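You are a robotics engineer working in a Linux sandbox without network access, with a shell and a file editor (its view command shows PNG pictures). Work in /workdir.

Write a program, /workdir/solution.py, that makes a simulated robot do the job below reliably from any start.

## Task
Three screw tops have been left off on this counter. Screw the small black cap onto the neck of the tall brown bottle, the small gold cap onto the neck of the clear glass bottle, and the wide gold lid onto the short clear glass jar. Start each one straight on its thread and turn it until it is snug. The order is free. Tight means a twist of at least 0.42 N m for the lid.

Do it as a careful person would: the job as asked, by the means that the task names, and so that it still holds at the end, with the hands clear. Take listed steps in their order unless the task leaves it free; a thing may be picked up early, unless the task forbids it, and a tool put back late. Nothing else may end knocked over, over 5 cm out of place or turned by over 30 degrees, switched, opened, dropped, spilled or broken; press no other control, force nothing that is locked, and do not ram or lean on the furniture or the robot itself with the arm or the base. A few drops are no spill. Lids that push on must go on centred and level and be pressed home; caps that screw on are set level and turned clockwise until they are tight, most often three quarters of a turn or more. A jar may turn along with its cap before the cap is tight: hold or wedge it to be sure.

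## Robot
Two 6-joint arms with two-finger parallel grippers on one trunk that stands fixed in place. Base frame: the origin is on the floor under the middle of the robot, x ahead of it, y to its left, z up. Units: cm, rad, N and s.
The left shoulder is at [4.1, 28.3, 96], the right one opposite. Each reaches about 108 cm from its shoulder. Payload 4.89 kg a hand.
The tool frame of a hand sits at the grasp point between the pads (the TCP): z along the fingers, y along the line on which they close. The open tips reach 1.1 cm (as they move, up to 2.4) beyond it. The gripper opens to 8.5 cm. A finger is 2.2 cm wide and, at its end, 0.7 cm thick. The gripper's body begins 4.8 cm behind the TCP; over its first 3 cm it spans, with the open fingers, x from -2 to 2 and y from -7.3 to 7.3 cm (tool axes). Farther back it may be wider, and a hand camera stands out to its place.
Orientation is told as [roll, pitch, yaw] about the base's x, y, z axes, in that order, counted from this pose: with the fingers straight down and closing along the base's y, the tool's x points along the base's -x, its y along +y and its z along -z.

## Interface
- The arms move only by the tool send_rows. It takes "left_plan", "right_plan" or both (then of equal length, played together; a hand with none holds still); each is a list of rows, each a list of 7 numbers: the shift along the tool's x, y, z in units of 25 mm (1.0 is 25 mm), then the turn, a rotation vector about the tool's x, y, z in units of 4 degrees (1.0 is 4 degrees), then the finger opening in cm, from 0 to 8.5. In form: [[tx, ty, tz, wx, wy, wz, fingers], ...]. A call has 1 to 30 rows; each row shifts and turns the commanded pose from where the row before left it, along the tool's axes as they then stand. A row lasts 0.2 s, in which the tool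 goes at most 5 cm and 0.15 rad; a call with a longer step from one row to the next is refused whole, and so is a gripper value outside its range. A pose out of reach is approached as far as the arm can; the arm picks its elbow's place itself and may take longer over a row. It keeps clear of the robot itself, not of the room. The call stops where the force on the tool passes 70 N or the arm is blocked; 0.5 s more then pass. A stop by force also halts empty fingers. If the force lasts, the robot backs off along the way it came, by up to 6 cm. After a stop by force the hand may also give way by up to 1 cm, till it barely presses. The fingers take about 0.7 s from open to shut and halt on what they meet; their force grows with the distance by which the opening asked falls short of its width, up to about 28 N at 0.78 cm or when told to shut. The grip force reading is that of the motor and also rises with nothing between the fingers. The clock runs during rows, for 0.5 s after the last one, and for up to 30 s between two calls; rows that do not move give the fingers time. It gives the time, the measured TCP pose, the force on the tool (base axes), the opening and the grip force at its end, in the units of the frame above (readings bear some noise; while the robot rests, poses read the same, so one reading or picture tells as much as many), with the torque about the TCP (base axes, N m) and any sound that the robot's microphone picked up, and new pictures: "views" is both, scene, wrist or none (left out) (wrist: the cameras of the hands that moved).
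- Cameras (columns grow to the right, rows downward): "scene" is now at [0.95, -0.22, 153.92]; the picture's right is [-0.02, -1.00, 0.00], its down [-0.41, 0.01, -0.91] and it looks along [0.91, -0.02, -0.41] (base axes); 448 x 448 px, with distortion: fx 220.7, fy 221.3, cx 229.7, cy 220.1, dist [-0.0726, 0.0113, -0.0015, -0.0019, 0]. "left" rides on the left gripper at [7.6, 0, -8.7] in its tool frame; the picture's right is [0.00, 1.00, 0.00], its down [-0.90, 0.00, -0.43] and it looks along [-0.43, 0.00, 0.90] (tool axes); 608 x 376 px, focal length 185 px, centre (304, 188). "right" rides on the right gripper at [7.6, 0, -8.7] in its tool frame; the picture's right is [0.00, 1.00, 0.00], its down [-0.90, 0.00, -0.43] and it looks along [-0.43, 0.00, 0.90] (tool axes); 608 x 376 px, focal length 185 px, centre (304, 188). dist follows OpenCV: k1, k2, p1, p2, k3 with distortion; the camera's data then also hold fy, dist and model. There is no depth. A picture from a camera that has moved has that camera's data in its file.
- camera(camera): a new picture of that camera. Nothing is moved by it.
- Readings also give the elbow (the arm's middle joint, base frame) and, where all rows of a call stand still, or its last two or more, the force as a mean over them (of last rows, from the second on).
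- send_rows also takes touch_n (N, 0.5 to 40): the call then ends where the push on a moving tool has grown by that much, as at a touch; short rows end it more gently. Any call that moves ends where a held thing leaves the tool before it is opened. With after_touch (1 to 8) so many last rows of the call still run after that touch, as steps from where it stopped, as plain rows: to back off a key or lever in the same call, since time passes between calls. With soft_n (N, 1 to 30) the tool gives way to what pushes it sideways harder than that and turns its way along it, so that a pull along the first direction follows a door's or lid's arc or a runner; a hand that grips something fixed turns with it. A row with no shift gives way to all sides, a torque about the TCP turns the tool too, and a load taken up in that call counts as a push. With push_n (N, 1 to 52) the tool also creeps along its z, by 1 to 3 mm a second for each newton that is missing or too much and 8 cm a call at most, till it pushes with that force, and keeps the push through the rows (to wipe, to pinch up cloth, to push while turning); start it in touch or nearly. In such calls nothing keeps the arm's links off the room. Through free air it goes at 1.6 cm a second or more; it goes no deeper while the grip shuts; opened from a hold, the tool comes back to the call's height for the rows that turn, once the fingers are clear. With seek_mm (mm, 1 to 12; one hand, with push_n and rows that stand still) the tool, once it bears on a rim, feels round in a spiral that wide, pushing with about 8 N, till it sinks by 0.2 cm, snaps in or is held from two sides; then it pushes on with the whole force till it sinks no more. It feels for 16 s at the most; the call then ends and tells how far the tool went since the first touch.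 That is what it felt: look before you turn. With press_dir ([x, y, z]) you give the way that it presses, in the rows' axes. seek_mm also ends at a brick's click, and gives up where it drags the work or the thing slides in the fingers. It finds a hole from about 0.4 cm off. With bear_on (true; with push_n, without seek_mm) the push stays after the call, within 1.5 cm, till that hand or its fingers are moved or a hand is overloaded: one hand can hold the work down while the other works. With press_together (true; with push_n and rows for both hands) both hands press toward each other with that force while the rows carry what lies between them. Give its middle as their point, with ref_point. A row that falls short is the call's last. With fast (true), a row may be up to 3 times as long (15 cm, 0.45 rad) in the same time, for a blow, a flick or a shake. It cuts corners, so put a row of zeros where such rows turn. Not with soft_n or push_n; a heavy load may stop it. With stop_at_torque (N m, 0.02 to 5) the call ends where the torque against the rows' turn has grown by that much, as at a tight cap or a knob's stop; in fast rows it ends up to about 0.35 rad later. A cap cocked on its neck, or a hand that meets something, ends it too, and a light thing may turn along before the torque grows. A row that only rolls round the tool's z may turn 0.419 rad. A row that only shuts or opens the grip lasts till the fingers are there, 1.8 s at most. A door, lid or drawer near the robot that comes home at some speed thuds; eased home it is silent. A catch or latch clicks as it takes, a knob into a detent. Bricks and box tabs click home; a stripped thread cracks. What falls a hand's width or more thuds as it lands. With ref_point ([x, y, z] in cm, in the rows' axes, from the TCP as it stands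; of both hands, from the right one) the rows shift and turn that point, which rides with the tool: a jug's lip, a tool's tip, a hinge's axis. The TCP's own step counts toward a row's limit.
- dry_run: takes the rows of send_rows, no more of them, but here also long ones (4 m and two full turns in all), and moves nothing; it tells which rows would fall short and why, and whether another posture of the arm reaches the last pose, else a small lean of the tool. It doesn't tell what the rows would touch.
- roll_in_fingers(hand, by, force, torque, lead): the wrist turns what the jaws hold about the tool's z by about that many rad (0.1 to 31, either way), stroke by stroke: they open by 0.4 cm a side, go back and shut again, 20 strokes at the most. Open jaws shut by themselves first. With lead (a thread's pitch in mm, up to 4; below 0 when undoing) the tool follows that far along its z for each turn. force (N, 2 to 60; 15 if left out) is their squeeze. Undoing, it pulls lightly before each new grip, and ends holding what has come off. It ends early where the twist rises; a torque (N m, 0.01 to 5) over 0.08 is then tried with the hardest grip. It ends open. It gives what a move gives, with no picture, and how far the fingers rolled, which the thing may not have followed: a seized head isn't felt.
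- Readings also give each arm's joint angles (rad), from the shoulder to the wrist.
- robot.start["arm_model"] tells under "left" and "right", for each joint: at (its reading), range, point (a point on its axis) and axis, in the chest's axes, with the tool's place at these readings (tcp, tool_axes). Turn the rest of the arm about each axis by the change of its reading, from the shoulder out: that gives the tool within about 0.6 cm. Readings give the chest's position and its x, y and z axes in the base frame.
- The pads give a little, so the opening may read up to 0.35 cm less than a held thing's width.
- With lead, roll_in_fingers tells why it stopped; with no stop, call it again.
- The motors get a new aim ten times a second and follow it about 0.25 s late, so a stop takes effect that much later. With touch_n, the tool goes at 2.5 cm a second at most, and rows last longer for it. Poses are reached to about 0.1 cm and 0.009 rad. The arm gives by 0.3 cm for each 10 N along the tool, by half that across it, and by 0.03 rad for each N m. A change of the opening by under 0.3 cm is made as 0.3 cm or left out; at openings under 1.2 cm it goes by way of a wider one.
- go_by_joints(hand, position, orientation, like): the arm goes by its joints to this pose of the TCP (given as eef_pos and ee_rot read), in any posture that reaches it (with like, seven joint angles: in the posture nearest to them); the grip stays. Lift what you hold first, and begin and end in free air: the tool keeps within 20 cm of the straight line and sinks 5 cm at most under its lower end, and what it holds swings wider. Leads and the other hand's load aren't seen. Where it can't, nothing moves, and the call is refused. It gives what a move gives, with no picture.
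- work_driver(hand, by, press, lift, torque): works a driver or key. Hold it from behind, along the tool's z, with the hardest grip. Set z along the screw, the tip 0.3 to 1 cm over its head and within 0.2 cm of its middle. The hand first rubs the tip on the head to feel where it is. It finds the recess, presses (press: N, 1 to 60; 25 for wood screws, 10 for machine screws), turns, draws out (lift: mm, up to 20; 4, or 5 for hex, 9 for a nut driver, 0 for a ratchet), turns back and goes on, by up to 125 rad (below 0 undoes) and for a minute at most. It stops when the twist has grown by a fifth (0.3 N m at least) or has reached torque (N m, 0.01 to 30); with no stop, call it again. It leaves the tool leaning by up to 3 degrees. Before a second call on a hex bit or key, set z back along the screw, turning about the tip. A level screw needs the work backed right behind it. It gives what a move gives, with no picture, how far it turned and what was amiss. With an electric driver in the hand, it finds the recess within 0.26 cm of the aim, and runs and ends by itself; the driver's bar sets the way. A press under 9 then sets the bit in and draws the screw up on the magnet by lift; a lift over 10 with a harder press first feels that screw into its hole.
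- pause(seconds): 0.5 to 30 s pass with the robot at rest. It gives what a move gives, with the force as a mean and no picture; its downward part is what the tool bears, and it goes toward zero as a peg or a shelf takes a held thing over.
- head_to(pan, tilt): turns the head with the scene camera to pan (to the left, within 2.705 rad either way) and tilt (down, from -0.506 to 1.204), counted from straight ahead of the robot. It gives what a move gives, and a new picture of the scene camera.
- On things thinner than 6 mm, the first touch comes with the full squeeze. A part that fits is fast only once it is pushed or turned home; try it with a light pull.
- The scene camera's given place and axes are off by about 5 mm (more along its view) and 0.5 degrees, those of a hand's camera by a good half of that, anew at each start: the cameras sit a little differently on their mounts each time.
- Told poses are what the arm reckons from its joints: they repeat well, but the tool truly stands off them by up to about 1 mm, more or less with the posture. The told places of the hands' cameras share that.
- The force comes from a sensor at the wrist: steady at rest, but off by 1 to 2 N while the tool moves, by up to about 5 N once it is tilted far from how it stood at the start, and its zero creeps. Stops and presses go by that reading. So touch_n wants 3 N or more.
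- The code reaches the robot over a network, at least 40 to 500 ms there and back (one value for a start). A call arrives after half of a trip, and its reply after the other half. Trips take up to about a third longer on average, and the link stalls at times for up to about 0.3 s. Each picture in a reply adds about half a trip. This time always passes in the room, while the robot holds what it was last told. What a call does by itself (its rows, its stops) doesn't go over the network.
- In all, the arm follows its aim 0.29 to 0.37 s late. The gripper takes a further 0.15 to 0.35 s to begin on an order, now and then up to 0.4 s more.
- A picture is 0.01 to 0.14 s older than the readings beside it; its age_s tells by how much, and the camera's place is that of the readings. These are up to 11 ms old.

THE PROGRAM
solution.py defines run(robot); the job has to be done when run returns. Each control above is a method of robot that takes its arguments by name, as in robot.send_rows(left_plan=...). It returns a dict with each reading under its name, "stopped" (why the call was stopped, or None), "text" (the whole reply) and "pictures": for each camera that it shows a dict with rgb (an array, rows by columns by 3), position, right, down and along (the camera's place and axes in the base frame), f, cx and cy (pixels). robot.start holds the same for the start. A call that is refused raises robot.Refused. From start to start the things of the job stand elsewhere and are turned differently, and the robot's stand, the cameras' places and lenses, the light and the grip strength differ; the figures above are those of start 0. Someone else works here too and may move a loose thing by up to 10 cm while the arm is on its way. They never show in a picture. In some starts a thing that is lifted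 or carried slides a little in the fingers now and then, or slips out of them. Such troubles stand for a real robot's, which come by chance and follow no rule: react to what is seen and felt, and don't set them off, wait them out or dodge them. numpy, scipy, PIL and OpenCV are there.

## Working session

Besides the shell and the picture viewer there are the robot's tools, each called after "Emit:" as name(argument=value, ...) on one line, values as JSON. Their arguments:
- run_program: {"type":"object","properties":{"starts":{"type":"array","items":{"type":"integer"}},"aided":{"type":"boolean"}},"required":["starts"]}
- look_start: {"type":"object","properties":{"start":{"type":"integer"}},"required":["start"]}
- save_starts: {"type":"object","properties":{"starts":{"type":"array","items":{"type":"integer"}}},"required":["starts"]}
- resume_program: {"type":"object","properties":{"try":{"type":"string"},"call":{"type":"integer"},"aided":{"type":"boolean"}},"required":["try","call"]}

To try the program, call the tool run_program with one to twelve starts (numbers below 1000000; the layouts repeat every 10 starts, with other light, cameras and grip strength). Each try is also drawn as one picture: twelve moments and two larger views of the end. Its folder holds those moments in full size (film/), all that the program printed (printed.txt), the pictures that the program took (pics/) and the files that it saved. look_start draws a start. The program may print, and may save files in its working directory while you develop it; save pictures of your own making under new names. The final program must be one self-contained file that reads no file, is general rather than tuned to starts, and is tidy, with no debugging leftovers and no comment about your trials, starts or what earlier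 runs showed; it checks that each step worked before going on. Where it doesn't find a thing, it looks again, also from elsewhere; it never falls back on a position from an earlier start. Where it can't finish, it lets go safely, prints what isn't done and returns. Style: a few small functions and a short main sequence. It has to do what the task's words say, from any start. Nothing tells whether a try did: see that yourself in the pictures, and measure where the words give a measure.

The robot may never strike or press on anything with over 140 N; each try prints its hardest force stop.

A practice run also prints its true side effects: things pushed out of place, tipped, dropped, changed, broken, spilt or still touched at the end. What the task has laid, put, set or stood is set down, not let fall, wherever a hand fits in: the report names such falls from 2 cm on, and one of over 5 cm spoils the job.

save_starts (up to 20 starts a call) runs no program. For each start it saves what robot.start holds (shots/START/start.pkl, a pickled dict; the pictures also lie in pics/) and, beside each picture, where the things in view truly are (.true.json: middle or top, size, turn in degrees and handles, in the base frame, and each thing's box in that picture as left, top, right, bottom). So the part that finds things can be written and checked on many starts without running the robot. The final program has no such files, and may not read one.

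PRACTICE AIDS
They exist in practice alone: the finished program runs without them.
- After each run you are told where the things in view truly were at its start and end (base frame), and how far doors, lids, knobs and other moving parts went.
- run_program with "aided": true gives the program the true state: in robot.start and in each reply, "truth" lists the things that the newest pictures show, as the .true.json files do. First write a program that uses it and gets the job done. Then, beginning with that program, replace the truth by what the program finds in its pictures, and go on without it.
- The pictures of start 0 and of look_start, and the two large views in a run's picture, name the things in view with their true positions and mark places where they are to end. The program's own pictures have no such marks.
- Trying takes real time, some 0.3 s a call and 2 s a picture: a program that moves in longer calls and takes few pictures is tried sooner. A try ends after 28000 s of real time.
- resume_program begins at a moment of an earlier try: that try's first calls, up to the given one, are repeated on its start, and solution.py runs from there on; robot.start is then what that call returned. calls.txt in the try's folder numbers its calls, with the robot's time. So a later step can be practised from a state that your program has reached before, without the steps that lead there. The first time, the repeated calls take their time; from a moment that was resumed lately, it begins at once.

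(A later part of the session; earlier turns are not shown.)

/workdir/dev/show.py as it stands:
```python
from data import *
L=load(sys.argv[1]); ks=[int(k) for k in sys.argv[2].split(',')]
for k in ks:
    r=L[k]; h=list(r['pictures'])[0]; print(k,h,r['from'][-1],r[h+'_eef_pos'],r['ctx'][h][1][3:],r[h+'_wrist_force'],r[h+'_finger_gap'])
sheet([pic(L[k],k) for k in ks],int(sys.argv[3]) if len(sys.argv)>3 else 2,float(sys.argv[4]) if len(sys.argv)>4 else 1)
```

```bash
cd /workdir && cat src/5_move.py; grep -h "see.*brown" runs/013_start4*/notes.txt | awk '{print}' | head -80
```

```text
# ---------------------------------------------------------------- moving

LIFT = 1.0


class Arm:
    """One arm, with the pose and the opening that it was last told, the thing that it holds, and its trail.

    The trail leads an empty hand back out into free air, and a loaded one back to where it took its load.
    """

    def __init__(self, robot, hand):
        self.robot, self.hand = robot, hand
        self.gap, self.load, self.mount = OPEN, None, None
        self.go_by_joints(resting(hand))

    def call(self, control, **arguments):
        try:
            self.reply = control(**arguments)
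        except self.robot.Refused as refusal:
            raise Trouble(f'The {self.hand} arm refused a move: {refusal}') from None

    def read(self, name):
        return np.array(self.reply[f'{self.hand}_{name}'])

    def measured(self):
        return self.read('eef_pos'), Rotation.from_euler('xyz', self.read('ee_rot')).as_matrix() @ FINGERS_DOWN

    def errors(self, poses):
        """How far the tool is from each pose, with a degree counted as a quarter of a cm."""
        tcp, axes = self.measured()
        return np.linalg.norm(poses[..., :3] - tcp, axis=-1) + 10 * np.linalg.norm(tool_axes(poses) - axes, axis=(-2, -1))

    def go_by_joints(self, goal):
        orientation = Rotation.from_matrix(tool_axes(goal) @ FINGERS_DOWN).as_euler('xyz')
        self.call(self.robot.go_by_joints, hand=self.hand, position=goal[:3].tolist(), orientation=orientation.tolist(),
                  like=posture(self.hand, goal)[0].tolist())
        self.pose, self.aim, self.trail = goal, (goal[:3], tool_axes(goal)), [goal]

    def play(self, rows, views='none', **options):
        plan = [[*map(float, row), float(self.gap)] for row in rows]
        self.call(self.robot.send_rows, **{f'{self.hand}_plan': plan}, views=views, **options)

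    def halt_near(self, steps):
        """Takes note that the tool has stopped somewhere along the steps."""
        self.pose, self.aim = np.r_[self.read('eef_pos'), steps[self.errors(steps).argmin(), 3:]], self.measured()

    def send(self, steps, **options):
        """Sends the rows for a few poses; tells whether the tool got to the last of them."""
        rows, aim = [], self.aim
        for step in steps:
            (tcp, axes), aim = aim, (step[:3], tool_axes(step))
            shift, turn = (aim[0] - tcp) @ axes, Rotation.from_matrix(axes.T @ aim[1]).as_rotvec(degrees=True)
            parts = int(max(np.linalg.norm(shift) / 4.9, np.linalg.norm(turn) / 8.5)) + 1
            rows += [np.r_[shift / 2.5, turn / 4] / parts] * parts
        self.play(rows, **options)
        if not self.reply['stopped'] and self.errors(steps[-1]) > 1.2:
            self.play(np.zeros((2, 6)))
        if self.reply['stopped'] or self.errors(steps[-1]) > 1.2:
            self.halt_near(steps)
            return False
        self.pose, self.aim = steps[-1], aim
        return True

    def follow(self, way, pace, turn=8, **options):
        """Goes along the poses at so many cm and degrees a row; tells whether it got there."""
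        steps, marks = between([self.pose, *way], pace, turn), between([self.pose, *way], 4.5)
        arrived = all(self.send(steps[i:i + 26], **options) for i in range(0, len(steps), 26))
        self.trail += [*marks[:None if arrived else self.errors(marks).argmin()]]
        if self.load and not self.grips(self.load):
            lost = self.load
            self.open(opening(lost))
            raise Trouble(f'The {lost.name} slipped from the {self.hand} hand.')
        return arrived

    def move(self, *way, pace=4.5):
        if not self.follow(way, pace):
            raise Trouble(f"The {self.hand} arm was held up: {self.reply['stopped'] or 'it fell short'}")

    def touches(self, goal, force=5, pace=0.3):
        """Creeps to a pose; tells whether it was stopped by a touch, twice at the same place."""
        last = np.inf
        while not self.follow([goal], pace, touch_n=force):
            if np.linalg.norm(self.pose[:3] - last) < 0.2:
                return True
            last = self.pose[:3]
        return False

    def creep(self, goal):
        if self.touches(goal, 8, 0.5):
            raise Trouble(f'The {self.hand} hand met something on its way.')

    def press(self, force, **options):
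        self.play(np.zeros((5, 6)), push_n=force, **options)
        self.halt_near(self.pose[None])

    def grips(self, thing):
        return abs(self.read('finger_gap') + 0.1 - 2 * thing.radius) < 0.3

    def open(self, gap):
        self.gap, self.load = gap, None
        self.play(np.zeros((1, 6)))
        self.trail = way_in(self.hand, self.pose)

    def shut(self, thing):
        self.gap = 0
        self.play(np.zeros((1, 6)))
        if not self.grips(thing):
            self.open(opening(thing))
            raise Trouble(f'The {self.hand} hand missed the {thing.name}.')
        self.load, self.trail = thing, [self.pose]

    def look(self):
        self.play(np.zeros((1, 6)), 'wrist')
        self.aim = self.measured()
        return View(self.reply['pictures'][self.hand], *self.aim, self.mount)

    def set_down(self):
        """Lowers the load until it is borne, and lets go."""
        self.touches(shifted(self.pose, -(LIFT + 1.6) * UP))
        self.open(opening(self.load))

    def withdraw(self):
        """Puts down what the hand holds, and takes it back along its trail to its rest."""
        if self.load and self.pose[2] > self.trail[0][2] + 2 * LIFT:
            back = [place for place in self.trail[::-1] if place[2] > self.trail[0][2] + LIFT]
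            self.move(*back, shifted(self.trail[0], LIFT * UP), pace=2.5)
        if self.load:
            self.set_down()
        self.move(*self.trail[::-1])
        self.gap = OPEN
        self.move(resting(self.hand, sideways(self.pose)))
        self.trail = [self.pose]

    def turn_wrist(self, from_side):
        """At rest, gets ready for a grip from the side or from above."""
        if sideways(self.pose) != from_side:
            self.go_by_joints(resting(self.hand, from_side))
[322 c152 #31] see take brown bottle  [94.79  9.51] 0.18 err [0.09 0.01] 
[373 c176 #38] see take brown bottle  [94.83  9.39] 0.17 err [ 0.13 -0.11] 
[730 c333 #65] see take brown bottle  [94.75  9.51] 0.13 err [0.05 0.01] 
[773 c357 #72] see take brown bottle  [94.79  9.43] 0.1 err [ 0.09 -0.07] 
[217 c110 #20] see take brown bottle  [92.37 12.25] 0.25 err [ 0.07 -0.05] 
[222 c112 #21] see take brown bottle  [92.33 12.33] 0.22 err [0.03 0.03] 
[227 c114 #22] see take brown bottle  [92.37 12.29] 0.19 err [ 0.07 -0.01] 
[253 c125 #23] see hold brown bottle  [77.23  4.73] 0.44 err [0.03 0.03] 
[286 c143 #27] see screw_on brown bottle capped [77.15  4.69] 0.43 err [-0.05 -0.01] [ 77.2   4.7 105.8   0.   11. ]
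[310 c151 #31] see take brown bottle  [96.97  1.85] 0.36 err [0.07 0.05] 
[315 c153 #32] see take brown bottle  [96.97  1.85] 0.32 err [0.07 0.05] 
[320 c155 #33] see take brown bottle  [97.01  1.89] 0.23 err [0.11 0.09] 
[346 c166 #34] see hold brown bottle  [78.67  7.87] 0.42 err [-0.03  0.17] 
[384 c185 #38] see screw_on brown bottle capped [78.55  7.67] 0.41 err [-0.15 -0.03] [ 78.6   7.7 105.8   0.    7. ]
[477 c219 #39] see take brown bottle  [102.01   0.39] 0.47 err [ 0.11 -0.01] 
[482 c221 #40] see take brown bottle  [101.97   0.39] 0.42 err [ 0.07 -0.01] 
[488 c223 #41] see take brown bottle  [102.01   0.39] 0.23 err [ 0.11 -0.01] 
[516 c234 #42] see hold brown bottle  [79.17  7.43] 0.37 err [-0.03 -0.07] 
[552 c252 #46] see screw_on brown bottle capped [79.01  7.39] 0.42 err [-0.19 -0.11] [ 79.1   7.5 105.8   0.  -22. ]
[243 c109 #20] see take brown bottle  [71.99 17.83] 0.33 err [0.09 0.13] 
[249 c111 #21] see take brown bottle  [72.03 17.83] 0.34 err [0.13 0.13] 
[254 c113 #22] see take brown bottle  [72.03 17.79] 0.28 err [0.13 0.09] 
[279 c124 #23] see hold brown bottle  [73.47 17.53] 0.4 err [-0.03 -0.07] 
[333 c145 #27] see screw_on brown bottle capped [73.39 17.45] 0.41 err [-0.11 -0.15] [ 73.5  17.5 105.8   0.   95. ]
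[460 c201 #34] see take brown bottle capped [71.75 17.61] 0.43 err [-0.25 -0.09] [  72.    17.7  105.6    0.  -164. ]
[465 c203 #35] see take brown bottle capped [71.71 17.65] 0.47 err [-0.29 -0.05] [  72.    17.7  105.6    0.  -164. ]
[471 c205 #36] see take brown bottle capped [71.75 17.65] 0.6 err [-0.25 -0.05] [  72.    17.7  105.6    0.  -164. ]
[699 c305 #51] see take brown bottle capped [91.45  7.17] 0.43 err [-0.25 -0.13] [  91.7    7.3  105.6    0.  -164. ]
[704 c307 #52] see take brown bottle capped [91.49  7.17] 0.44 err [-0.21 -0.13] [  91.7    7.3  105.6    0.  -164. ]
[710 c309 #53] see take brown bottle capped [91.53  7.21] 0.6 err [-0.17 -0.09] [  91.7    7.3  105.6    0.  -164. ]
[336 c137 #24] see take brown bottle  [99.11  2.91] 0.32 err [0.01 0.01] 
[341 c139 #25] see take brown bottle  [99.07  2.87] 0.2 err [-0.03 -0.03] 
[347 c141 #26] see take brown bottle  [99.07  2.87] 0.15 err [-0.03 -0.03] 
[400 c165 #33] see take brown bottle  [99.03  2.87] 0.3 err [-0.07 -0.03] 
[405 c167 #34] see take brown bottle  [99.03  2.87] 0.23 err [-0.07 -0.03] 
[411 c169 #35] see take brown bottle  [99.03  2.87] 0.19 err [-0.07 -0.03] 
[439 c180 #36] see hold brown bottle  [79.47  9.33] 0.39 err [-0.03  0.23] 
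[489 c200 #40] see screw_on brown bottle capped [79.43  9.29] 0.42 err [-0.07  0.19] [ 79.5   9.1 105.8   0.  120. ]
[302 c138 #25] see take brown bottle  [ 96.63 -13.95] 0.34 err [-0.17 -0.05] 
[307 c140 #26] see take brown bottle  [ 96.55 -13.99] 0.38 err [-0.25 -0.09] 
[312 c142 #27] see take brown bottle  [ 96.55 -13.99] 0.16 err [-0.25 -0.09] 
[363 c166 #34] see take brown bottle  [ 96.61 -13.95] 0.33 err [-0.19 -0.05] 
[368 c168 #35] see take brown bottle  [ 96.57 -13.95] 0.39 err [-0.23 -0.05] 
[374 c170 #36] see take brown bottle  [ 96.57 -13.95] 0.16 err [-0.23 -0.05] 
[705 c316 #62] see take brown bottle  [ 96.61 -13.97] 0.31 err [-0.19 -0.07] 
[710 c318 #63] see take brown bottle  [ 96.61 -13.97] 0.38 err [-0.19 -0.07] 
[716 c320 #64] see take brown bottle  [ 96.61 -13.97] 0.15 err [-0.19 -0.07] 
[761 c344 #71] see take brown bottle  [ 96.67 -13.91] 0.32 err [-0.13 -0.01] 
[766 c346 #72] see take brown bottle  [ 96.59 -13.99] 0.39 err [-0.21 -0.09] 
[772 c348 #73] see take brown bottle  [ 96.59 -13.99] 0.16 err [-0.21 -0.09] 
[256 c117 #22] see take brown bottle  [88.19  9.13] 0.43 err [-0.11  0.43] 
[261 c119 #23] see take brown bottle  [88.19  9.17] 0.46 err [-0.11  0.47] 
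[267 c121 #24] see take brown bottle  [88.19  9.17] 0.24 err [-0.11  0.47] 
[292 c132 #25] see hold brown bottle  [74.71  2.51] 0.4 err [0.01 0.01] 
[330 c151 #29] see screw_on brown bottle capped [74.63  2.43] 0.42 err [-0.07 -0.07] [ 74.7   2.5 105.8   0.   -8. ]
[512 c229 #39] see take brown bottle  [95.45 -8.79] 0.41 err [-0.15 -0.09] 
[518 c231 #40] see take brown bottle  [95.41 -8.79] 0.46 err [-0.19 -0.09] 
[524 c233 #41] see take brown bottle  [95.41 -8.79] 0.17 err [-0.19 -0.09] 
[575 c257 #48] see take brown bottle  [95.49 -8.79] 0.42 err [-0.11 -0.09] 
[580 c259 #49] see take brown bottle  [95.45 -8.79] 0.45 err [-0.15 -0.09] 
[586 c261 #50] see take brown bottle  [95.45 -8.83] 0.16 err [-0.15 -0.13] 
[704 c313 #61] see take brown bottle  [95.73 -8.75] 0.34 err [ 0.13 -0.05] 
[709 c315 #62] see take brown bottle  [95.73 -8.79] 0.2 err [ 0.13 -0.09] 
[715 c317 #63] see take brown bottle  [95.65 -8.75] 0.25 err [ 0.05 -0.05] 
[743 c328 #64] see hold brown bottle  [ 78.89 -16.39] 0.4 err [-0.01 -0.09] 
[782 c346 #68] see screw_on brown bottle capped [ 78.77 -16.35] 0.4 err [-0.13 -0.05] [ 78.8 -16.3 105.8   0.   22. ]
[456 c213 #36] see take brown bottle  [96.81  7.67] 0.41 err [0.01 0.07] 
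[462 c215 #37] see take brown bottle  [96.85  7.71] 0.37 err [0.05 0.11] 
[467 c217 #38] see take brown bottle  [96.85  7.71] 0.2 err [0.05 0.11] 
[493 c228 #39] see hold brown bottle  [77.29  3.23] 0.5 err [0.09 0.03] 
[527 c246 #43] see screw_on brown bottle capped [77.21  3.23] 0.45 err [0.01 0.03] [ 77.2   3.2 105.8   0.  -23. ]
```

```bash
cd /workdir/dev && python show.py 013_start40 31,38,65,72 2 1.4
```

```text
31 right look [85.43, 4.79, 116.0] [ 30.  89. 180.] [3.7, -1.1, -3.3] 8.52
38 right look [85.27, 4.82, 115.94] [ 30.  89. 180.] [4.5, -1.3, -3.4] 8.52
65 left look [85.15, 14.22, 115.95] [-25.  89. 180.] [-6.2, -1.6, 5.0] 8.52
72 left look [85.05, 14.27, 116.01] [-25.  89. 180.] [-6.0, -1.4, 4.7] 8.52
```

View /workdir/dev/m.png

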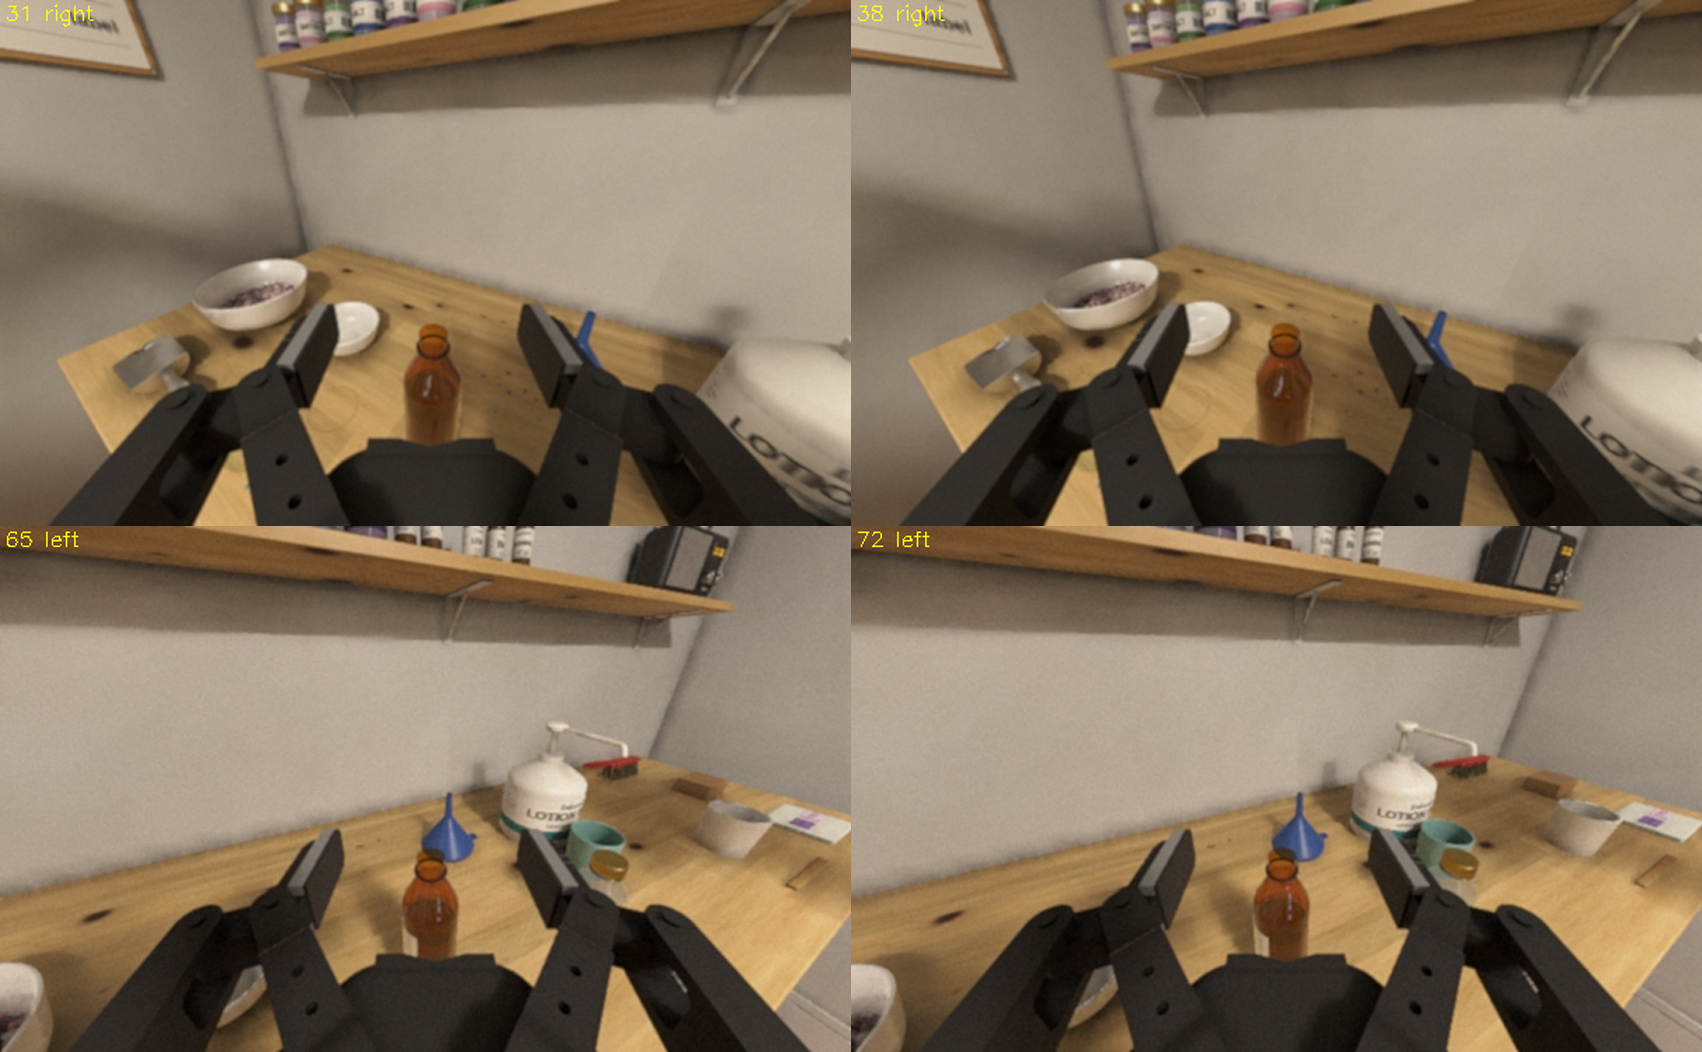

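```bash
cd /workdir/dev && python show.py 013_start46 25,26,27,36 2 1.4; cat ../runs/013_start46/notes.txt | cut -c1-200 | sed -n 1,200p | grep -v "see take"; grep -n -B6 -A6 "fell\|held up" ../runs/013_start46/trace.txt | head -50
```

```text
25 right look [87.47, -18.73, 115.8] [ 30.  89. 180.] [1.6, -0.2, 0.6] 8.53
26 right look [89.13, -18.33, 107.85] [ 30.  89. 180.] [0.9, -0.1, 1.3] 8.53
27 right look [90.22, -17.64, 99.55] [ 30.  89. 180.] [0.9, -0.3, 1.0] 8.53
36 right look [89.84, -17.12, 99.58] [ 25.  89. 180.] [1.0, -1.0, 1.4] 8.53
[16 c10 #2] mount [ 0.07  0.23  0.51  0.17 -0.23 -0.06]
[28 c18 #5] mount [ 0.01  0.04 -0.27 -0.13 -0.05  0.06]
[28 c18 #5] SURVEY 77.5 gold lid [85.9 -6.9](0.2) gold cap [ 86.6 -33. ](0.4) black cap [86.8  8. ](0.2) brown bottle [ 96.3 -13.8](0.5) clear bottle [ 82.  -22.3](0.3) jar [94.3 18.1](0.1)
[28 c18 #5] JOB 3 left clear bottle a=-40/-40 [ 82. -22.]->[ 84. -22.]
[77 c36 #9] see hold clear bottle  [ 83.45 -22.37] 0.49 err [-0.15 -0.07] 
[98 c46 #12] held gold cap [-0.08 -0.    2.64] 0.62 true [-0.09 -0.05  2.63]
[105 c50 #12] press {} [ 83.54 -22.38 102.49] over seat 0.05 [-0.1  0.3  4.6] 
[109 c53 #13] see screw_on clear bottle capped [ 83.41 -22.33] 0.43 err [-0.09 -0.03] [ 83.5 -22.3  99.8   0.   -7. ]
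[156 c75 #13] bound at 253.33
[164 c81 #13] twist 0.58 at 13.5
[211 c106 #19] SURVEY 77.5 gold lid [85.9 -6.9](0.2) black cap [86.7  8. ](0.3) brown bottle [ 96.4 -13.8](0.5) clear bottle [ 82.  -22.3](0.4) jar [94.3 18.1](0.1)
[211 c106 #19] JOB 37 left black cap a=-30/-30 [87.  8.]->[82. 29.]; right clear bottle a=0/0 [ 82. -22.]->[ 86. -36.]; right brown bottle a=30/35 [ 96. -14.]->[83. 16.]
[258 c120 #21] moved left black cap a=-30/-30 [87.  8.]->[82. 29.]
[296 c136 #24] moved right clear bottle a=0/0 [ 82. -22.]->[ 86. -36.]
[312 c142 #27] SAID The brown bottle is not where it was.
[347 c163 #33] SURVEY 77.5 gold lid [85.9 -6.9](0.2) black cap [82.  28.9](0.2) brown bottle [ 96.2 -13.8](0.6) clear bottle [ 86.8 -35.8](0.1) jar [94.3 18.1](0.1)
[347 c163 #33] JOB 18 right brown bottle a=25/35 [ 96. -14.]->[83. 16.]
[374 c170 #36] SAID The brown bottle is not where it was.
[409 c191 #42] SURVEY 77.5 gold lid [85.9 -6.9](0.2) black cap [82.  28.9](0.2) brown bottle [ 96.3 -13.8](0.5) clear bottle [ 86.8 -35.8](0.1) jar [94.3 18.2](0.1)
[409 c191 #42] JOB 19 right gold lid a=45/45 [86. -7.]->[ 84. -22.]; left jar a=-20/-30 [94. 18.]->[84. -9.]
[447 c205 #44] moved right gold lid a=45/45 [86. -7.]->[ 84. -22.]
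[496 c223 #48] see hold jar  [83.73 -8.93] 0.58 err [-0.07 -0.03] 
[516 c233 #51] held gold lid [-0.16 -0.    2.12] 0.67 true [-0.09 -0.07  1.98]
[523 c237 #51] press {} [83.8  -9.07 97.4 ] over seat -0.12 [-1.1 -0.6  6.7] 
[528 c240 #52] see screw_on jar capped [83.73 -9.01] 0.37 err [-0.07 -0.11] [ 83.8  -8.9  95.4   0.  -13. ]
[576 c262 #52] bound at 253.33
[585 c268 #52] twist 0.59 at 11.0
[594 c271 #52] SAID The right arm was held up: it fell short
[645 c296 #58] SURVEY 77.5 black cap [82.  28.9](0.2) brown bottle [ 96.2 -13.7](0.6) clear bottle [ 86.8 -35.8](0.1) jar [83.2 -8.2](0.9)
[645 c296 #58] JOB 45 left jar a=-15/-15 [83. -8.]->[98.  8.]; right brown bottle a=30/35 [ 96. -14.]->[83. 16.]
[693 c312 #61] moved left jar a=-15/-15 [83. -8.]->[98.  8.]
[716 c320 #64] SAID The brown bottle is not where it was.
[750 c341 #70] SURVEY 77.5 black cap [82.  28.9](0.2) brown bottle [ 96.3 -13.8](0.6) clear bottle [ 86.8 -35.8](0.1) jar [98.   8.2](0.2)
[750 c341 #70] JOB 57 right brown bottle a=30/35 [ 96. -14.]->[83. 16.]
[772 c348 #73] SAID The brown bottle is not where it was.
[806 c369 #79] SURVEY 77.5 black cap [82.  28.9](0.2) brown bottle [ 96.3 -13.8](0.5) clear bottle [ 86.8 -35.8](0.1) jar [97.9  8.2](0.3)
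[806 c369 #79] JOB None
[848 c385 #82] moved right clear bottle a=0/0 [ 87. -36.]->[ 82. -22.]
[876 c402 #88] SURVEY 77.5 black cap [82.  28.9](0.2) brown bottle [ 96.3 -13.7](0.6) clear bottle [ 82.4 -22.3](0.1) jar [98.   8.2](0.3)
[876 c402 #88] JOB None
[918 c418 #91] moved left jar a=-10/-10 [98.  8.]->[94. 18.]
[946 c435 #97] SURVEY 77.5 black cap [82.  28.9](0.2) brown bottle [ 96.3 -13.8](0.6) clear bottle [ 82.1 -22.4](0.3) jar [94.9 18. ](0.2)
[946 c435 #97] JOB None
[946 c435 #97] SAID The black cap is NOT tight on the brown bottle.
[946 c435 #97] SAID The gold cap is tight on the clear bottle.
[946 c435 #97] SAID The gold lid is tight on the jar.
```

View /workdir/dev/m.png

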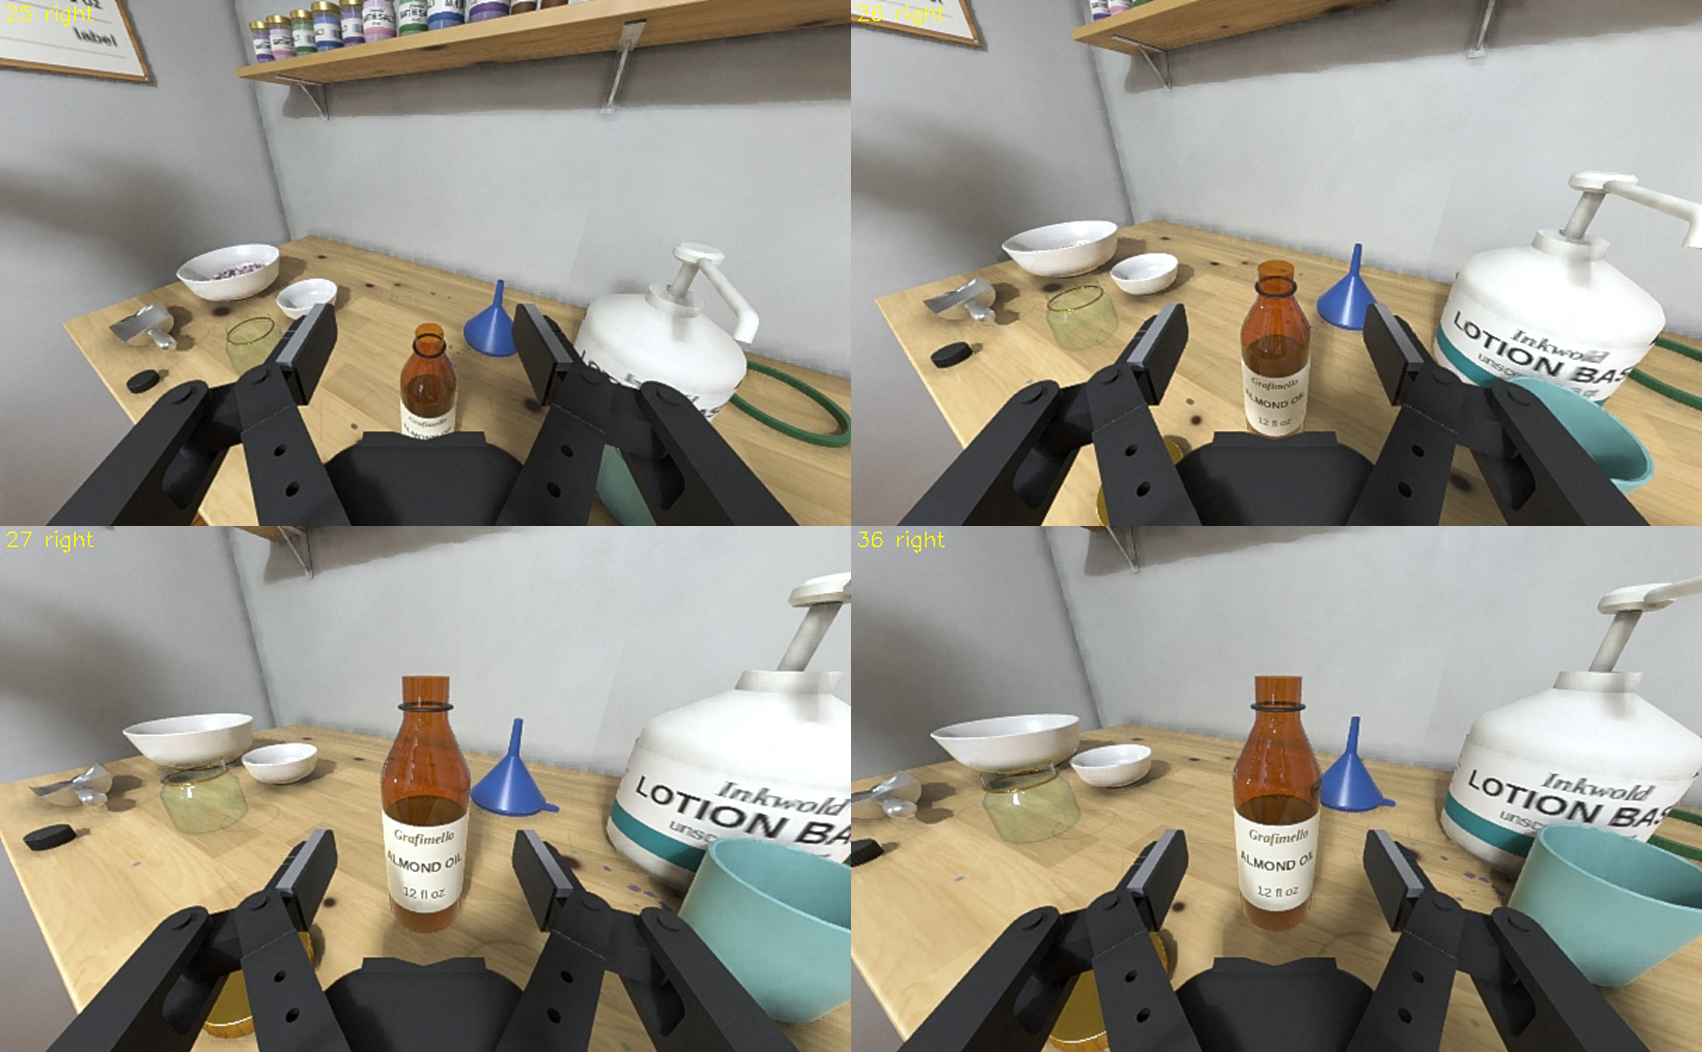

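```bash
cd /workdir && sed -n 255,282p runs/013_start46/trace.txt | cut -c1-220; grep -n "" runs/013_start46/calls.txt | sed -n 268,274p | cut -c1-600; cat dev/asks.py dev/crop.py dev/x4.py
```

```text
255 561.8 r run_down/stroke/move n=8 [83.74 -8.99 97.35] F[-1.  -0.4  0.7] T[ 0.05 -0.14 -0.04] g7.85 
256 563.9 r run_down/stroke/shut n=1 [83.74 -8.99 97.38] F[-1.2 -0.5  0.8] T[ 0.07 -0.17 -0.04] g6.8 
257 566.9 r screw_on/run_down/stroke n=9 [83.75 -8.98 97.31] F[-0.9 -0.2  0.5] T[ 0.05 -0.13  0.03] g6.8 
258 568.6 r run_down/stroke/open n=1 [83.75 -8.98 97.37] F[-0.7  0.2  0.2] T[-0.04 -0.09 -0.02] g7.8 
259 571.0 r run_down/stroke/move n=8 [83.76 -8.98 97.35] F[-0.7 -0.1  0.2] T[ 0.   -0.1  -0.02] g7.8 
260 573.5 r run_down/stroke/shut n=1 [83.76 -8.99 97.37] F[-0.7 -0.2  0.1] T[ 0.   -0.1  -0.02] g6.75 
261 574.9 r screw_on/run_down/stroke n=9 [83.75 -9.01 97.36] F[-1.   0.4  0.5] T[ 0.03 -0.07 -0.42] g6.75 stopped in row 4 (right hand): the torque grew by the amount asked; the commanded pose is now the measured one
262 576.3 r run_down/stroke/open n=1 [83.77 -9.02 97.35] F[-1.   0.3  0. ] T[-0.05 -0.15 -0.07] g7.88 
263 577.6 r screw_on/tighten/move n=2 [83.76 -8.9  97.34] F[-1.1 -0.6  0.7] T[ 0.1  -0.19 -0.04] g7.88 
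264 579.9 r screw_on/tighten/shut n=1 [83.79 -8.95 97.4 ] F[-0.6 -1.5  0.2] T[ 0.12 -0.07 -0.04] g6.8 
265 581.1 r screw_on/tighten/move n=1 [83.77 -8.95 97.4 ] F[-0.7 -2.3 -0.1] T[-0.07 -0.12  0.48] g6.8 
266 582.2 r screw_on/tighten/move n=1 [83.76 -8.98 97.4 ] F[-0.6 -0.8  0. ] T[-0.08 -0.06  0.51] g6.8 
267 583.2 r screw_on/tighten/move n=1 [83.76 -8.99 97.4 ] F[-0.8 -0.1  0.4] T[-0.08 -0.2   0.55] g6.8 
268 584.7 r screw_on/tighten/open n=1 [83.77 -8.96 97.39] F[-0.8 -0.3  0.2] T[ 0.05 -0.11 -0.04] g8.47 
269 586.7 r do_job/withdraw/move n=6 [ 83.79  -9.01 111.95] F[-0.2 -0.5 -0.2] T[ 0.07 -0.06 -0.02] g8.47 
270 592.2 r do_job/withdraw/move n=23 [ 60.77 -40.61 120.02] F[-0.1  0.1 -0.4] T[-0.01 -0.01 -0.04] g8.47 
271 593.5 r do_job/withdraw/move n=2 [ 60.79 -40.59 120.01] F[ 0.   0.2 -0.4] T[-0.02  0.01 -0.04] g8.47 
272 599.5 r let_go/withdraw/move n=26 [ 83.82  -8.96 102.47] F[-1.4 -0.2  0.5] T[ 0.02 -0.19 -0.04] g8.47 
273 601.9 r let_go/withdraw/move n=8 [ 83.79  -9.   111.98] F[-1.   0.1 -0.4] T[ 0.   -0.17 -0.05] g8.47 
274 607.3 r let_go/withdraw/move n=23 [ 60.04 -39.99 120.  ] F[-0.4  0.8 -0.3] T[-0.11 -0.05 -0.03] g8.47 
275 608.7 l withdraw/set_down/touches n=9 [83.42 -8.63 92.35] F[1.6 0.6 3. ] T[-0.06  0.25 -0.14] g7.95 stopped in row 3 (left hand): the force on the tool changed by as much as was asked; the commanded pose now lies on 
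276 610.0 l withdraw/set_down/touches n=9 [83.42 -8.63 92.35] F[1.4 0.5 3.3] T[-0.05  0.25 -0.12] g7.95 stopped in row 3 (left hand): the force on the tool changed by as much as was asked; the commanded pose now lies on 
277 611.5 l withdraw/set_down/open n=1 [83.42 -8.63 92.35] F[1.  0.5 2.1] T[ 0.02  0.27 -0.1 ] g8.53 
278 613.9 l let_go/withdraw/move n=8 [ 74.62  -3.51 116.05] F[1.2 0.6 1.9] T[ 0.    0.23 -0.14] g8.53 
279 616.9 l let_go/withdraw/move n=11 [ 59.86  39.94 120.06] F[ 1.5 -0.8  2.6] T[-0.09  0.32  0.14] g8.53 
280 621.0 l look_over/turn_wrist/go_by_joints n=0 [ 59.99  39.96 120.02] F[-0.1  0.2  0.1] T[-0.03 -0.03 -0.02] g8.53 
281 622.7 l survey/look_over/move n=4 [ 70.94  38.04 118.05] F[ 0.5 -0.6  0.3] T[0.05 0.06 0.03] g8.53 
282 623.7 l survey/look_over/look n=1 [ 70.93  38.05 118.03] F[ 0.8 -0.6  0.2] T[0.05 0.11 0.03] g8.53 
268:268 584.7 s send_rows
269:269 586.7 s send_rows
270:270 592.2 s send_rows
271:271 593.5 s send_rows
272:272 599.5 s send_rows
273:273 601.9 s send_rows
274:274 607.3 s send_rows
from data import *
G=src('1','2','3')
RUNS=('011_start30',)+tuple(f'012_start3{i}' for i in range(1,10))
def mounts(L):
    M={}
    for h in ('left','right'):
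        rs=[r for r in L[:6] if h in r['pictures']]
        M[h],bad=G['calibrate']([G['View'](r['pictures'][h],*tpose(r,h),np.zeros(6)) for r in rs]); print(h,M[h],round(bad,1),end=' ')
    print(); return M
def asks(runs):
    for run in runs:
        L=load(run); M=mounts(L); last=None
        for k,r in enumerate(L):
            h=list(r['pictures'])[0]; p=r['ctx'][h][1]; ld=r['ctx'][h][0]
            d=dict(id=f"{run.split('start')[1]}:{k}",pic=r['pictures'][h],mount=M[h],true=r['true'],hand=h,pose=tpose(r,h),gap=r[h+'_finger_gap'],seen=r['seen'])
            if r['from'][-2]=='survey': yield dict(d,kind='survey',name='',capped=False)
            elif 'ask' in r:
                name,foot,capped=r['ask']; side=p[4]>55
                kind=('side%d'%(0 if p[2]>114 else 2 if p[2]<98 else 1)) if side else 'neck' if r['from'][-2]=='do_job' else 'top%d'%(p[2]<97)
                yield dict(d,name=name,capped=capped,kind=kind,foot=foot)
            elif ld and ('cap' in ld or 'lid' in ld): yield dict(d,name=ld,capped=False,kind='held%d'%(r['from'][-2]=='set_on'))
if __name__=='__main__':
    pickle.dump(list(asks(RUNS)),open('asks.pkl','wb'))
from data import *
G=src('1','2','3'); globals().update(G)
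T={t.name:t for v in VESSELS for t in (v,v.top)}
A=pickle.load(open('asks.pkl','rb'))
def view(a): return View(a['pic'],*a['pose'],a['mount'])
def crop(a,centre,curves=(),half=50,z=3):
    v=view(a); c=np.round(v.pixels(centre)).astype(int)
    im=cv2.getRectSubPix(a['pic']['rgb'],(2*half+1,2*half+1),(float(c[0]),float(c[1])))
    im=cv2.resize(im,None,fx=z,fy=z,interpolation=cv2.INTER_CUBIC)
    for pts,col in curves:
        for p in v.pixels(pts):
            if np.isfinite(p).all(): cv2.circle(im,tuple(np.round((p-c+half+.5)*z-.5).astype(int).tolist()),1,col,-1)
    cv2.putText(im,a['id']+' '+a['kind'],(3,14),0,.5,(255,255,0)); return im
if __name__=='__main__':
    ims=[]
    for a in A:
        if a['kind']=='neck' and not a['capped']:
            t=T[a['name']]; true=np.r_[a['true'][t.name][:2],88]
            ims.append((t.name,crop(a,true+t.ring[1]*UP,[(true+circle(*t.ring,12),(0,255,0))],40,3)))
    sheet([i for n,i in sorted(ims,key=lambda x:x[0])],7)
from crop import *
from collections import defaultdict
rng=np.random.default_rng(0); R=defaultdict(list); F=defaultdict(list); views=[]
for a in A:
    if a['kind'] in('survey','held0','held1'): views=[]; continue
    v=view(a); t=T[a['name']]; true=np.r_[a['true'][t.name][:2],88]
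    views=(views if a['kind'] in('side1','side2','top1') else [])+[v]
    f,s=fit(views,t,true+[.3,-.2,0],a['capped'])
    last=shape_score(v,t,f+grid([-.15,0,.15],[-.15,0,.15],[0]),a['capped']).max()
    d=true-v.place; d[2]=0; d/=np.linalg.norm(d); key=t.name,a['kind'],a['capped']
    R[key].append(((f-true)@d,np.cross(d,f-true)[2],last,colour_score(v,t,f[None])[0]))
    if abs((f-true)@d)>.6 or last<.15: print(a['id'],key,f-true,last)
    for _ in range(6):
        g=true+level(rng.uniform(0,360))*rng.uniform(3,10)
        if len(views)==1: g,_=fit([v],t,g,a['capped'])
        F[key].append((shape_score(v,t,g+grid([-.15,0,.15],[-.15,0,.15],[0]),a['capped']).max(),colour_score(v,t,g[None])[0]))
for k,x in sorted(R.items()):
    x=np.array(x); y=np.array(F[k]); print(k,'depth',np.percentile(x[:,0],[0,50,100]),'lat',np.percentile(x[:,1],[0,100]),'score',np.percentile(x[:,2],[0,50]),'F',np.percentile(y[:,0],[50,90,100]),'col',np.percentile(x[:,3],[0,50]),'F',np.percentile(y[:,1],[90,100]))
```

```bash
cd /workdir && grep -h "STOP\|TEXT\|SAID\|bound\|twist\|press\|held\|CRASH" runs/013_start4*/notes.txt | grep -v "is tight" | cut -c1-220 | sort -k4,4 -s | head -150
```

```text
[54 c25 #8] SAID The clear bottle is not where it was.
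[322 c152 #31] SAID The brown bottle is not where it was.
[373 c176 #38] SAID The brown bottle is not where it was.
[730 c333 #65] SAID The brown bottle is not where it was.
[773 c357 #72] SAID The brown bottle is not where it was.
[875 c411 #87] SAID The black cap is NOT tight on the brown bottle.
[49 c25 #8] SAID The clear bottle is not where it was.
[347 c141 #26] SAID The brown bottle is not where it was.
[689 c288 #53] SAID The clear bottle is not where it was.
[312 c142 #27] SAID The brown bottle is not where it was.
[374 c170 #36] SAID The brown bottle is not where it was.
[594 c271 #52] SAID The right arm was held up: it fell short
[716 c320 #64] SAID The brown bottle is not where it was.
[772 c348 #73] SAID The brown bottle is not where it was.
[946 c435 #97] SAID The black cap is NOT tight on the brown bottle.
[524 c233 #41] SAID The brown bottle is not where it was.
[586 c261 #50] SAID The brown bottle is not where it was.
[381 c182 #37] TEXT ['the left tool went since the first touch: [-0.08, -0.29, -0.92]']
[327 c148 #28] TEXT ['the left tool went since the first touch: [-0.11, -0.08, -0.94]']
[217 c104 #22] bound at 253.33
[588 c270 #54] bound at 253.33
[145 c76 #13] bound at 253.33
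[328 c165 #27] bound at 253.33
[549 c269 #43] bound at 253.33
[203 c103 #22] bound at 253.33
[430 c207 #38] bound at 253.33
[604 c294 #52] bound at 253.33
[153 c72 #13] bound at 253.33
[372 c171 #29] bound at 253.33
[596 c274 #46] bound at 253.33
[164 c75 #13] bound at 253.33
[385 c167 #27] bound at 246.67
[628 c272 #44] bound at 253.33
[210 c89 #15] bound at 253.33
[534 c222 #40] bound at 253.33
[868 c367 #67] bound at 253.33
[156 c75 #13] bound at 253.33
[576 c262 #52] bound at 253.33
[151 c72 #13] bound at 253.33
[374 c173 #29] bound at 253.33
[555 c260 #43] bound at 253.33
[158 c75 #13] bound at 253.33
[403 c179 #29] bound at 253.33
[830 c368 #68] bound at 253.33
[148 c75 #13] bound at 253.33
[388 c179 #29] bound at 253.33
[571 c268 #43] bound at 253.33
[160 c74 #21] held gold cap [-0.14  0.    2.65] 0.61 true [ 0.06 -0.04  2.67]
[531 c240 #53] held gold lid [-0.09  0.    2.02] 0.6 true [-0.04 -0.06  2.  ]
[91 c46 #12] held gold cap [-0.07 -0.    2.55] 0.62 true [ 0.05 -0.06  2.57]
[276 c136 #26] held black cap [-0.14  0.    2.72] 0.63 true [-0.12 -0.03  2.7 ]
[496 c240 #42] held gold lid [-0.21  0.    1.99] 0.63 true [-0.21  0.05  2.05]
[151 c74 #21] held gold cap [-0.14  0.    2.65] 0.64 true [-0.05 -0.02  2.62]
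[370 c177 #37] held black cap [-0.13  0.    2.78] 0.66 true [-0.11 -0.06  2.76]
[552 c265 #51] held gold lid [-0.01 -0.    1.98] 0.67 true [ 0.02 -0.01  2.02]
[92 c43 #12] held gold cap [0.07 0.   2.55] 0.64 true [0.05 0.02 2.6 ]
[315 c142 #28] held gold lid [-0.19 -0.    1.95] 0.63 true [-0.1  -0.06  2.01]
[541 c245 #45] held black cap [-0.03  0.    2.56] 0.61 true [-0.09  0.02  2.71]
[104 c46 #12] held gold cap [-0.01 -0.    2.6 ] 0.64 true [-0.05 -0.03  2.63]
[320 c137 #26] held black cap [-0.11 -0.    2.61] 0.66 true [-0.06 -0.01  2.67]
[568 c243 #43] held gold lid [-0.17  0.    2.07] 0.65 true [-0.08  0.01  1.98]
[150 c60 #14] held gold lid [-0.04 -0.    2.16] 0.66 true [0.06 0.02 2.05]
[478 c193 #39] held black cap [-0.14 -0.    2.73] 0.65 true [-0.15  0.13  2.78]
[808 c338 #66] held gold cap [-0.15 -0.    2.6 ] 0.74 true [-0.29  0.13  2.63]
[98 c46 #12] held gold cap [-0.08 -0.    2.64] 0.62 true [-0.09 -0.05  2.63]
[516 c233 #51] held gold lid [-0.16 -0.    2.12] 0.67 true [-0.09 -0.07  1.98]
[92 c43 #12] held gold cap [-0.25  0.    2.67] 0.64 true [0.02 0.09 2.63]
[317 c143 #28] held black cap [-0.14  0.    2.73] 0.65 true [-0.12 -0.03  2.72]
[498 c231 #42] held gold lid [-0.   -0.    2.04] 0.69 true [0.19 0.15 2.03]
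[101 c46 #12] held gold cap [-0.12 -0.    2.76] 0.64 true [-0.05 -0.04  2.65]
[346 c150 #28] held gold lid [-0.19 -0.    1.96] 0.61 true [-0.22  0.05  2.01]
[770 c339 #67] held black cap [0.   0.   2.44] 0.48 true [-0.08 -0.03  2.43]
[95 c46 #12] held gold cap [0.17 0.   2.48] 0.64 true [ 0.2  -0.01  2.64]
[332 c150 #28] held gold lid [-0.04  0.    2.01] 0.7 true [-0.02 -0.    2.02]
[517 c239 #42] held black cap [-0.08  0.    2.71] 0.7 true [-0.2  -0.01  2.71]
[168 c79 #21] press {} [ 79.96  -9.58 102.49] over seat 0.04 [-2.8 -0.6  6.5] 
[539 c245 #53] press {} [79.84 -2.13 97.47] over seat 0.05 [ 1.1 -2.2  5.7] 
[99 c51 #12] press {} [ 81.51 -16.57 102.4 ] over seat 0.05 [0.1 0.7 6.1] 
[283 c140 #26] press {} [ 77.32   4.78 108.53] over seat 0.01 [-2.1 -0.2  5.8] 
[503 c244 #42] press {} [79.73 -2.14 97.45] over seat 0.06 [0.2 1.2 5.6] 
[158 c78 #21] press {} [ 80.62 -11.15 102.48] over seat 0.03 [-0.9 -1.3  5.7] 
[376 c181 #37] press {} [ 78.77   8.   109.5 ] over seat 0.92 [0.  0.  7.2] 
[381 c182 #37] press {'seek_mm': 5} [ 78.69   7.71 108.57] over seat -0.01 [0.3 0.1 0. ] it sank and bears again, or is
[558 c269 #51] press {} [79.71  3.75 97.43] over seat 0.05 [-0.8 -0.6  6.6] 
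[99 c47 #12] press {} [ 80.36 -10.57 102.46] over seat 0.11 [-0.5 -0.1  6.2] 
[322 c146 #28] press {} [79.8  28.47 97.41] over seat 0.06 [-0.4 -0.2  6. ] 
[548 c249 #45] press {} [ 79.14   7.43 108.56] over seat 0.2 [0.8 1.2 6.5] 
[111 c50 #12] press {} [ 81.77 -22.4  102.5 ] over seat 0.1 [ 0.4 -0.2  5.8] 
[329 c142 #26] press {} [ 73.56  17.57 108.54] over seat 0.13 [-0.6 -0.4  5.2] 
[575 c247 #43] press {} [75.6   5.32 97.48] over seat 0.01 [0.1 0.1 5.6] 
[158 c64 #14] press {} [81.46 -8.52 97.51] over seat -0.05 [-1.4 -0.4  6.1] 
[485 c197 #39] press {} [ 79.55   9.34 108.58] over seat 0.05 [ 1.6 -1.4  5.2] 
[815 c342 #66] press {} [ 79.39   6.18 102.44] over seat 0.04 [-0.1 -0.6  6.1] 
[105 c50 #12] press {} [ 83.54 -22.38 102.49] over seat 0.05 [-0.1  0.3  4.6] 
[523 c237 #51] press {} [83.8  -9.07 97.4 ] over seat -0.12 [-1.1 -0.6  6.7] 
[99 c47 #12] press {} [ 79.59 -14.11 102.48] over seat 0.01 [-1.1  0.6  6.1] 
[323 c147 #28] press {} [ 74.8    2.57 109.51] over seat 0.98 [0.2 0.3 6.1] 
[327 c148 #28] press {'seek_mm': 5} [ 74.7    2.51 108.58] over seat 0.05 [1.7 0.6 0.3] it sank and bears again, or is
[504 c235 #42] press {} [75.46  3.02 97.46] over seat 0.02 [0.6 0.7 5. ] 
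[109 c50 #12] press {} [ 81.24 -14.76 101.91] over seat -0.65 [-0.1 -0.1  5.3] 
[353 c154 #28] press {} [82.74 23.29 97.45] over seat 0.09 [0.2 0.2 4.5] 
[778 c343 #67] press {} [ 78.92 -16.35 108.3 ] over seat 0.06 [ 0.1 -0.3  5.6] 
[102 c50 #12] press {} [ 82.17 -14.58 102.47] over seat 0.19 [ 0.1 -0.3  6.6] 
[338 c154 #28] press {} [81.1  -1.2  97.48] over seat 0.07 [-1.2 -1.   5.7] 
[524 c243 #42] press {} [ 77.33   3.28 108.55] over seat 0.04 [1.4 0.3 4.4] 
[225 c110 #22] twist 0.58 at 13.0
[596 c276 #54] twist 0.59 at 11.5
[152 c82 #13] twist 0.58 at 12.17
[334 c171 #27] twist 0.6 at 11.17
[557 c275 #43] twist 0.59 at 11.17
[210 c109 #22] twist 0.58 at 12.83
[436 c212 #38] twist 0.69 at 14.0
[610 c299 #52] twist 0.57 at 9.67
[161 c78 #13] twist 0.59 at 11.83
[379 c176 #29] twist 0.56 at 10.33
[603 c279 #46] twist 0.64 at 12.33
[172 c81 #13] twist 0.58 at 12.17
[394 c173 #27] twist 0.59 at 11.83
[635 c277 #44] twist 0.57 at 10.0
[219 c95 #15] twist 0.59 at 11.83
[542 c228 #40] twist 0.59 at 11.0
[876 c373 #67] twist 0.59 at 12.5
[164 c81 #13] twist 0.58 at 13.5
[585 c268 #52] twist 0.59 at 11.0
[159 c78 #13] twist 0.58 at 12.5
[382 c178 #29] twist 0.58 at 9.5
[562 c265 #43] twist 0.57 at 10.33
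[167 c81 #13] twist 0.58 at 11.83
[413 c186 #29] twist 0.59 at 14.33
[836 c373 #68] twist 0.57 at 9.5
[156 c82 #13] twist 0.61 at 13.0
[394 c184 #29] twist 0.59 at 9.5
[578 c274 #43] twist 0.61 at 11.17
```

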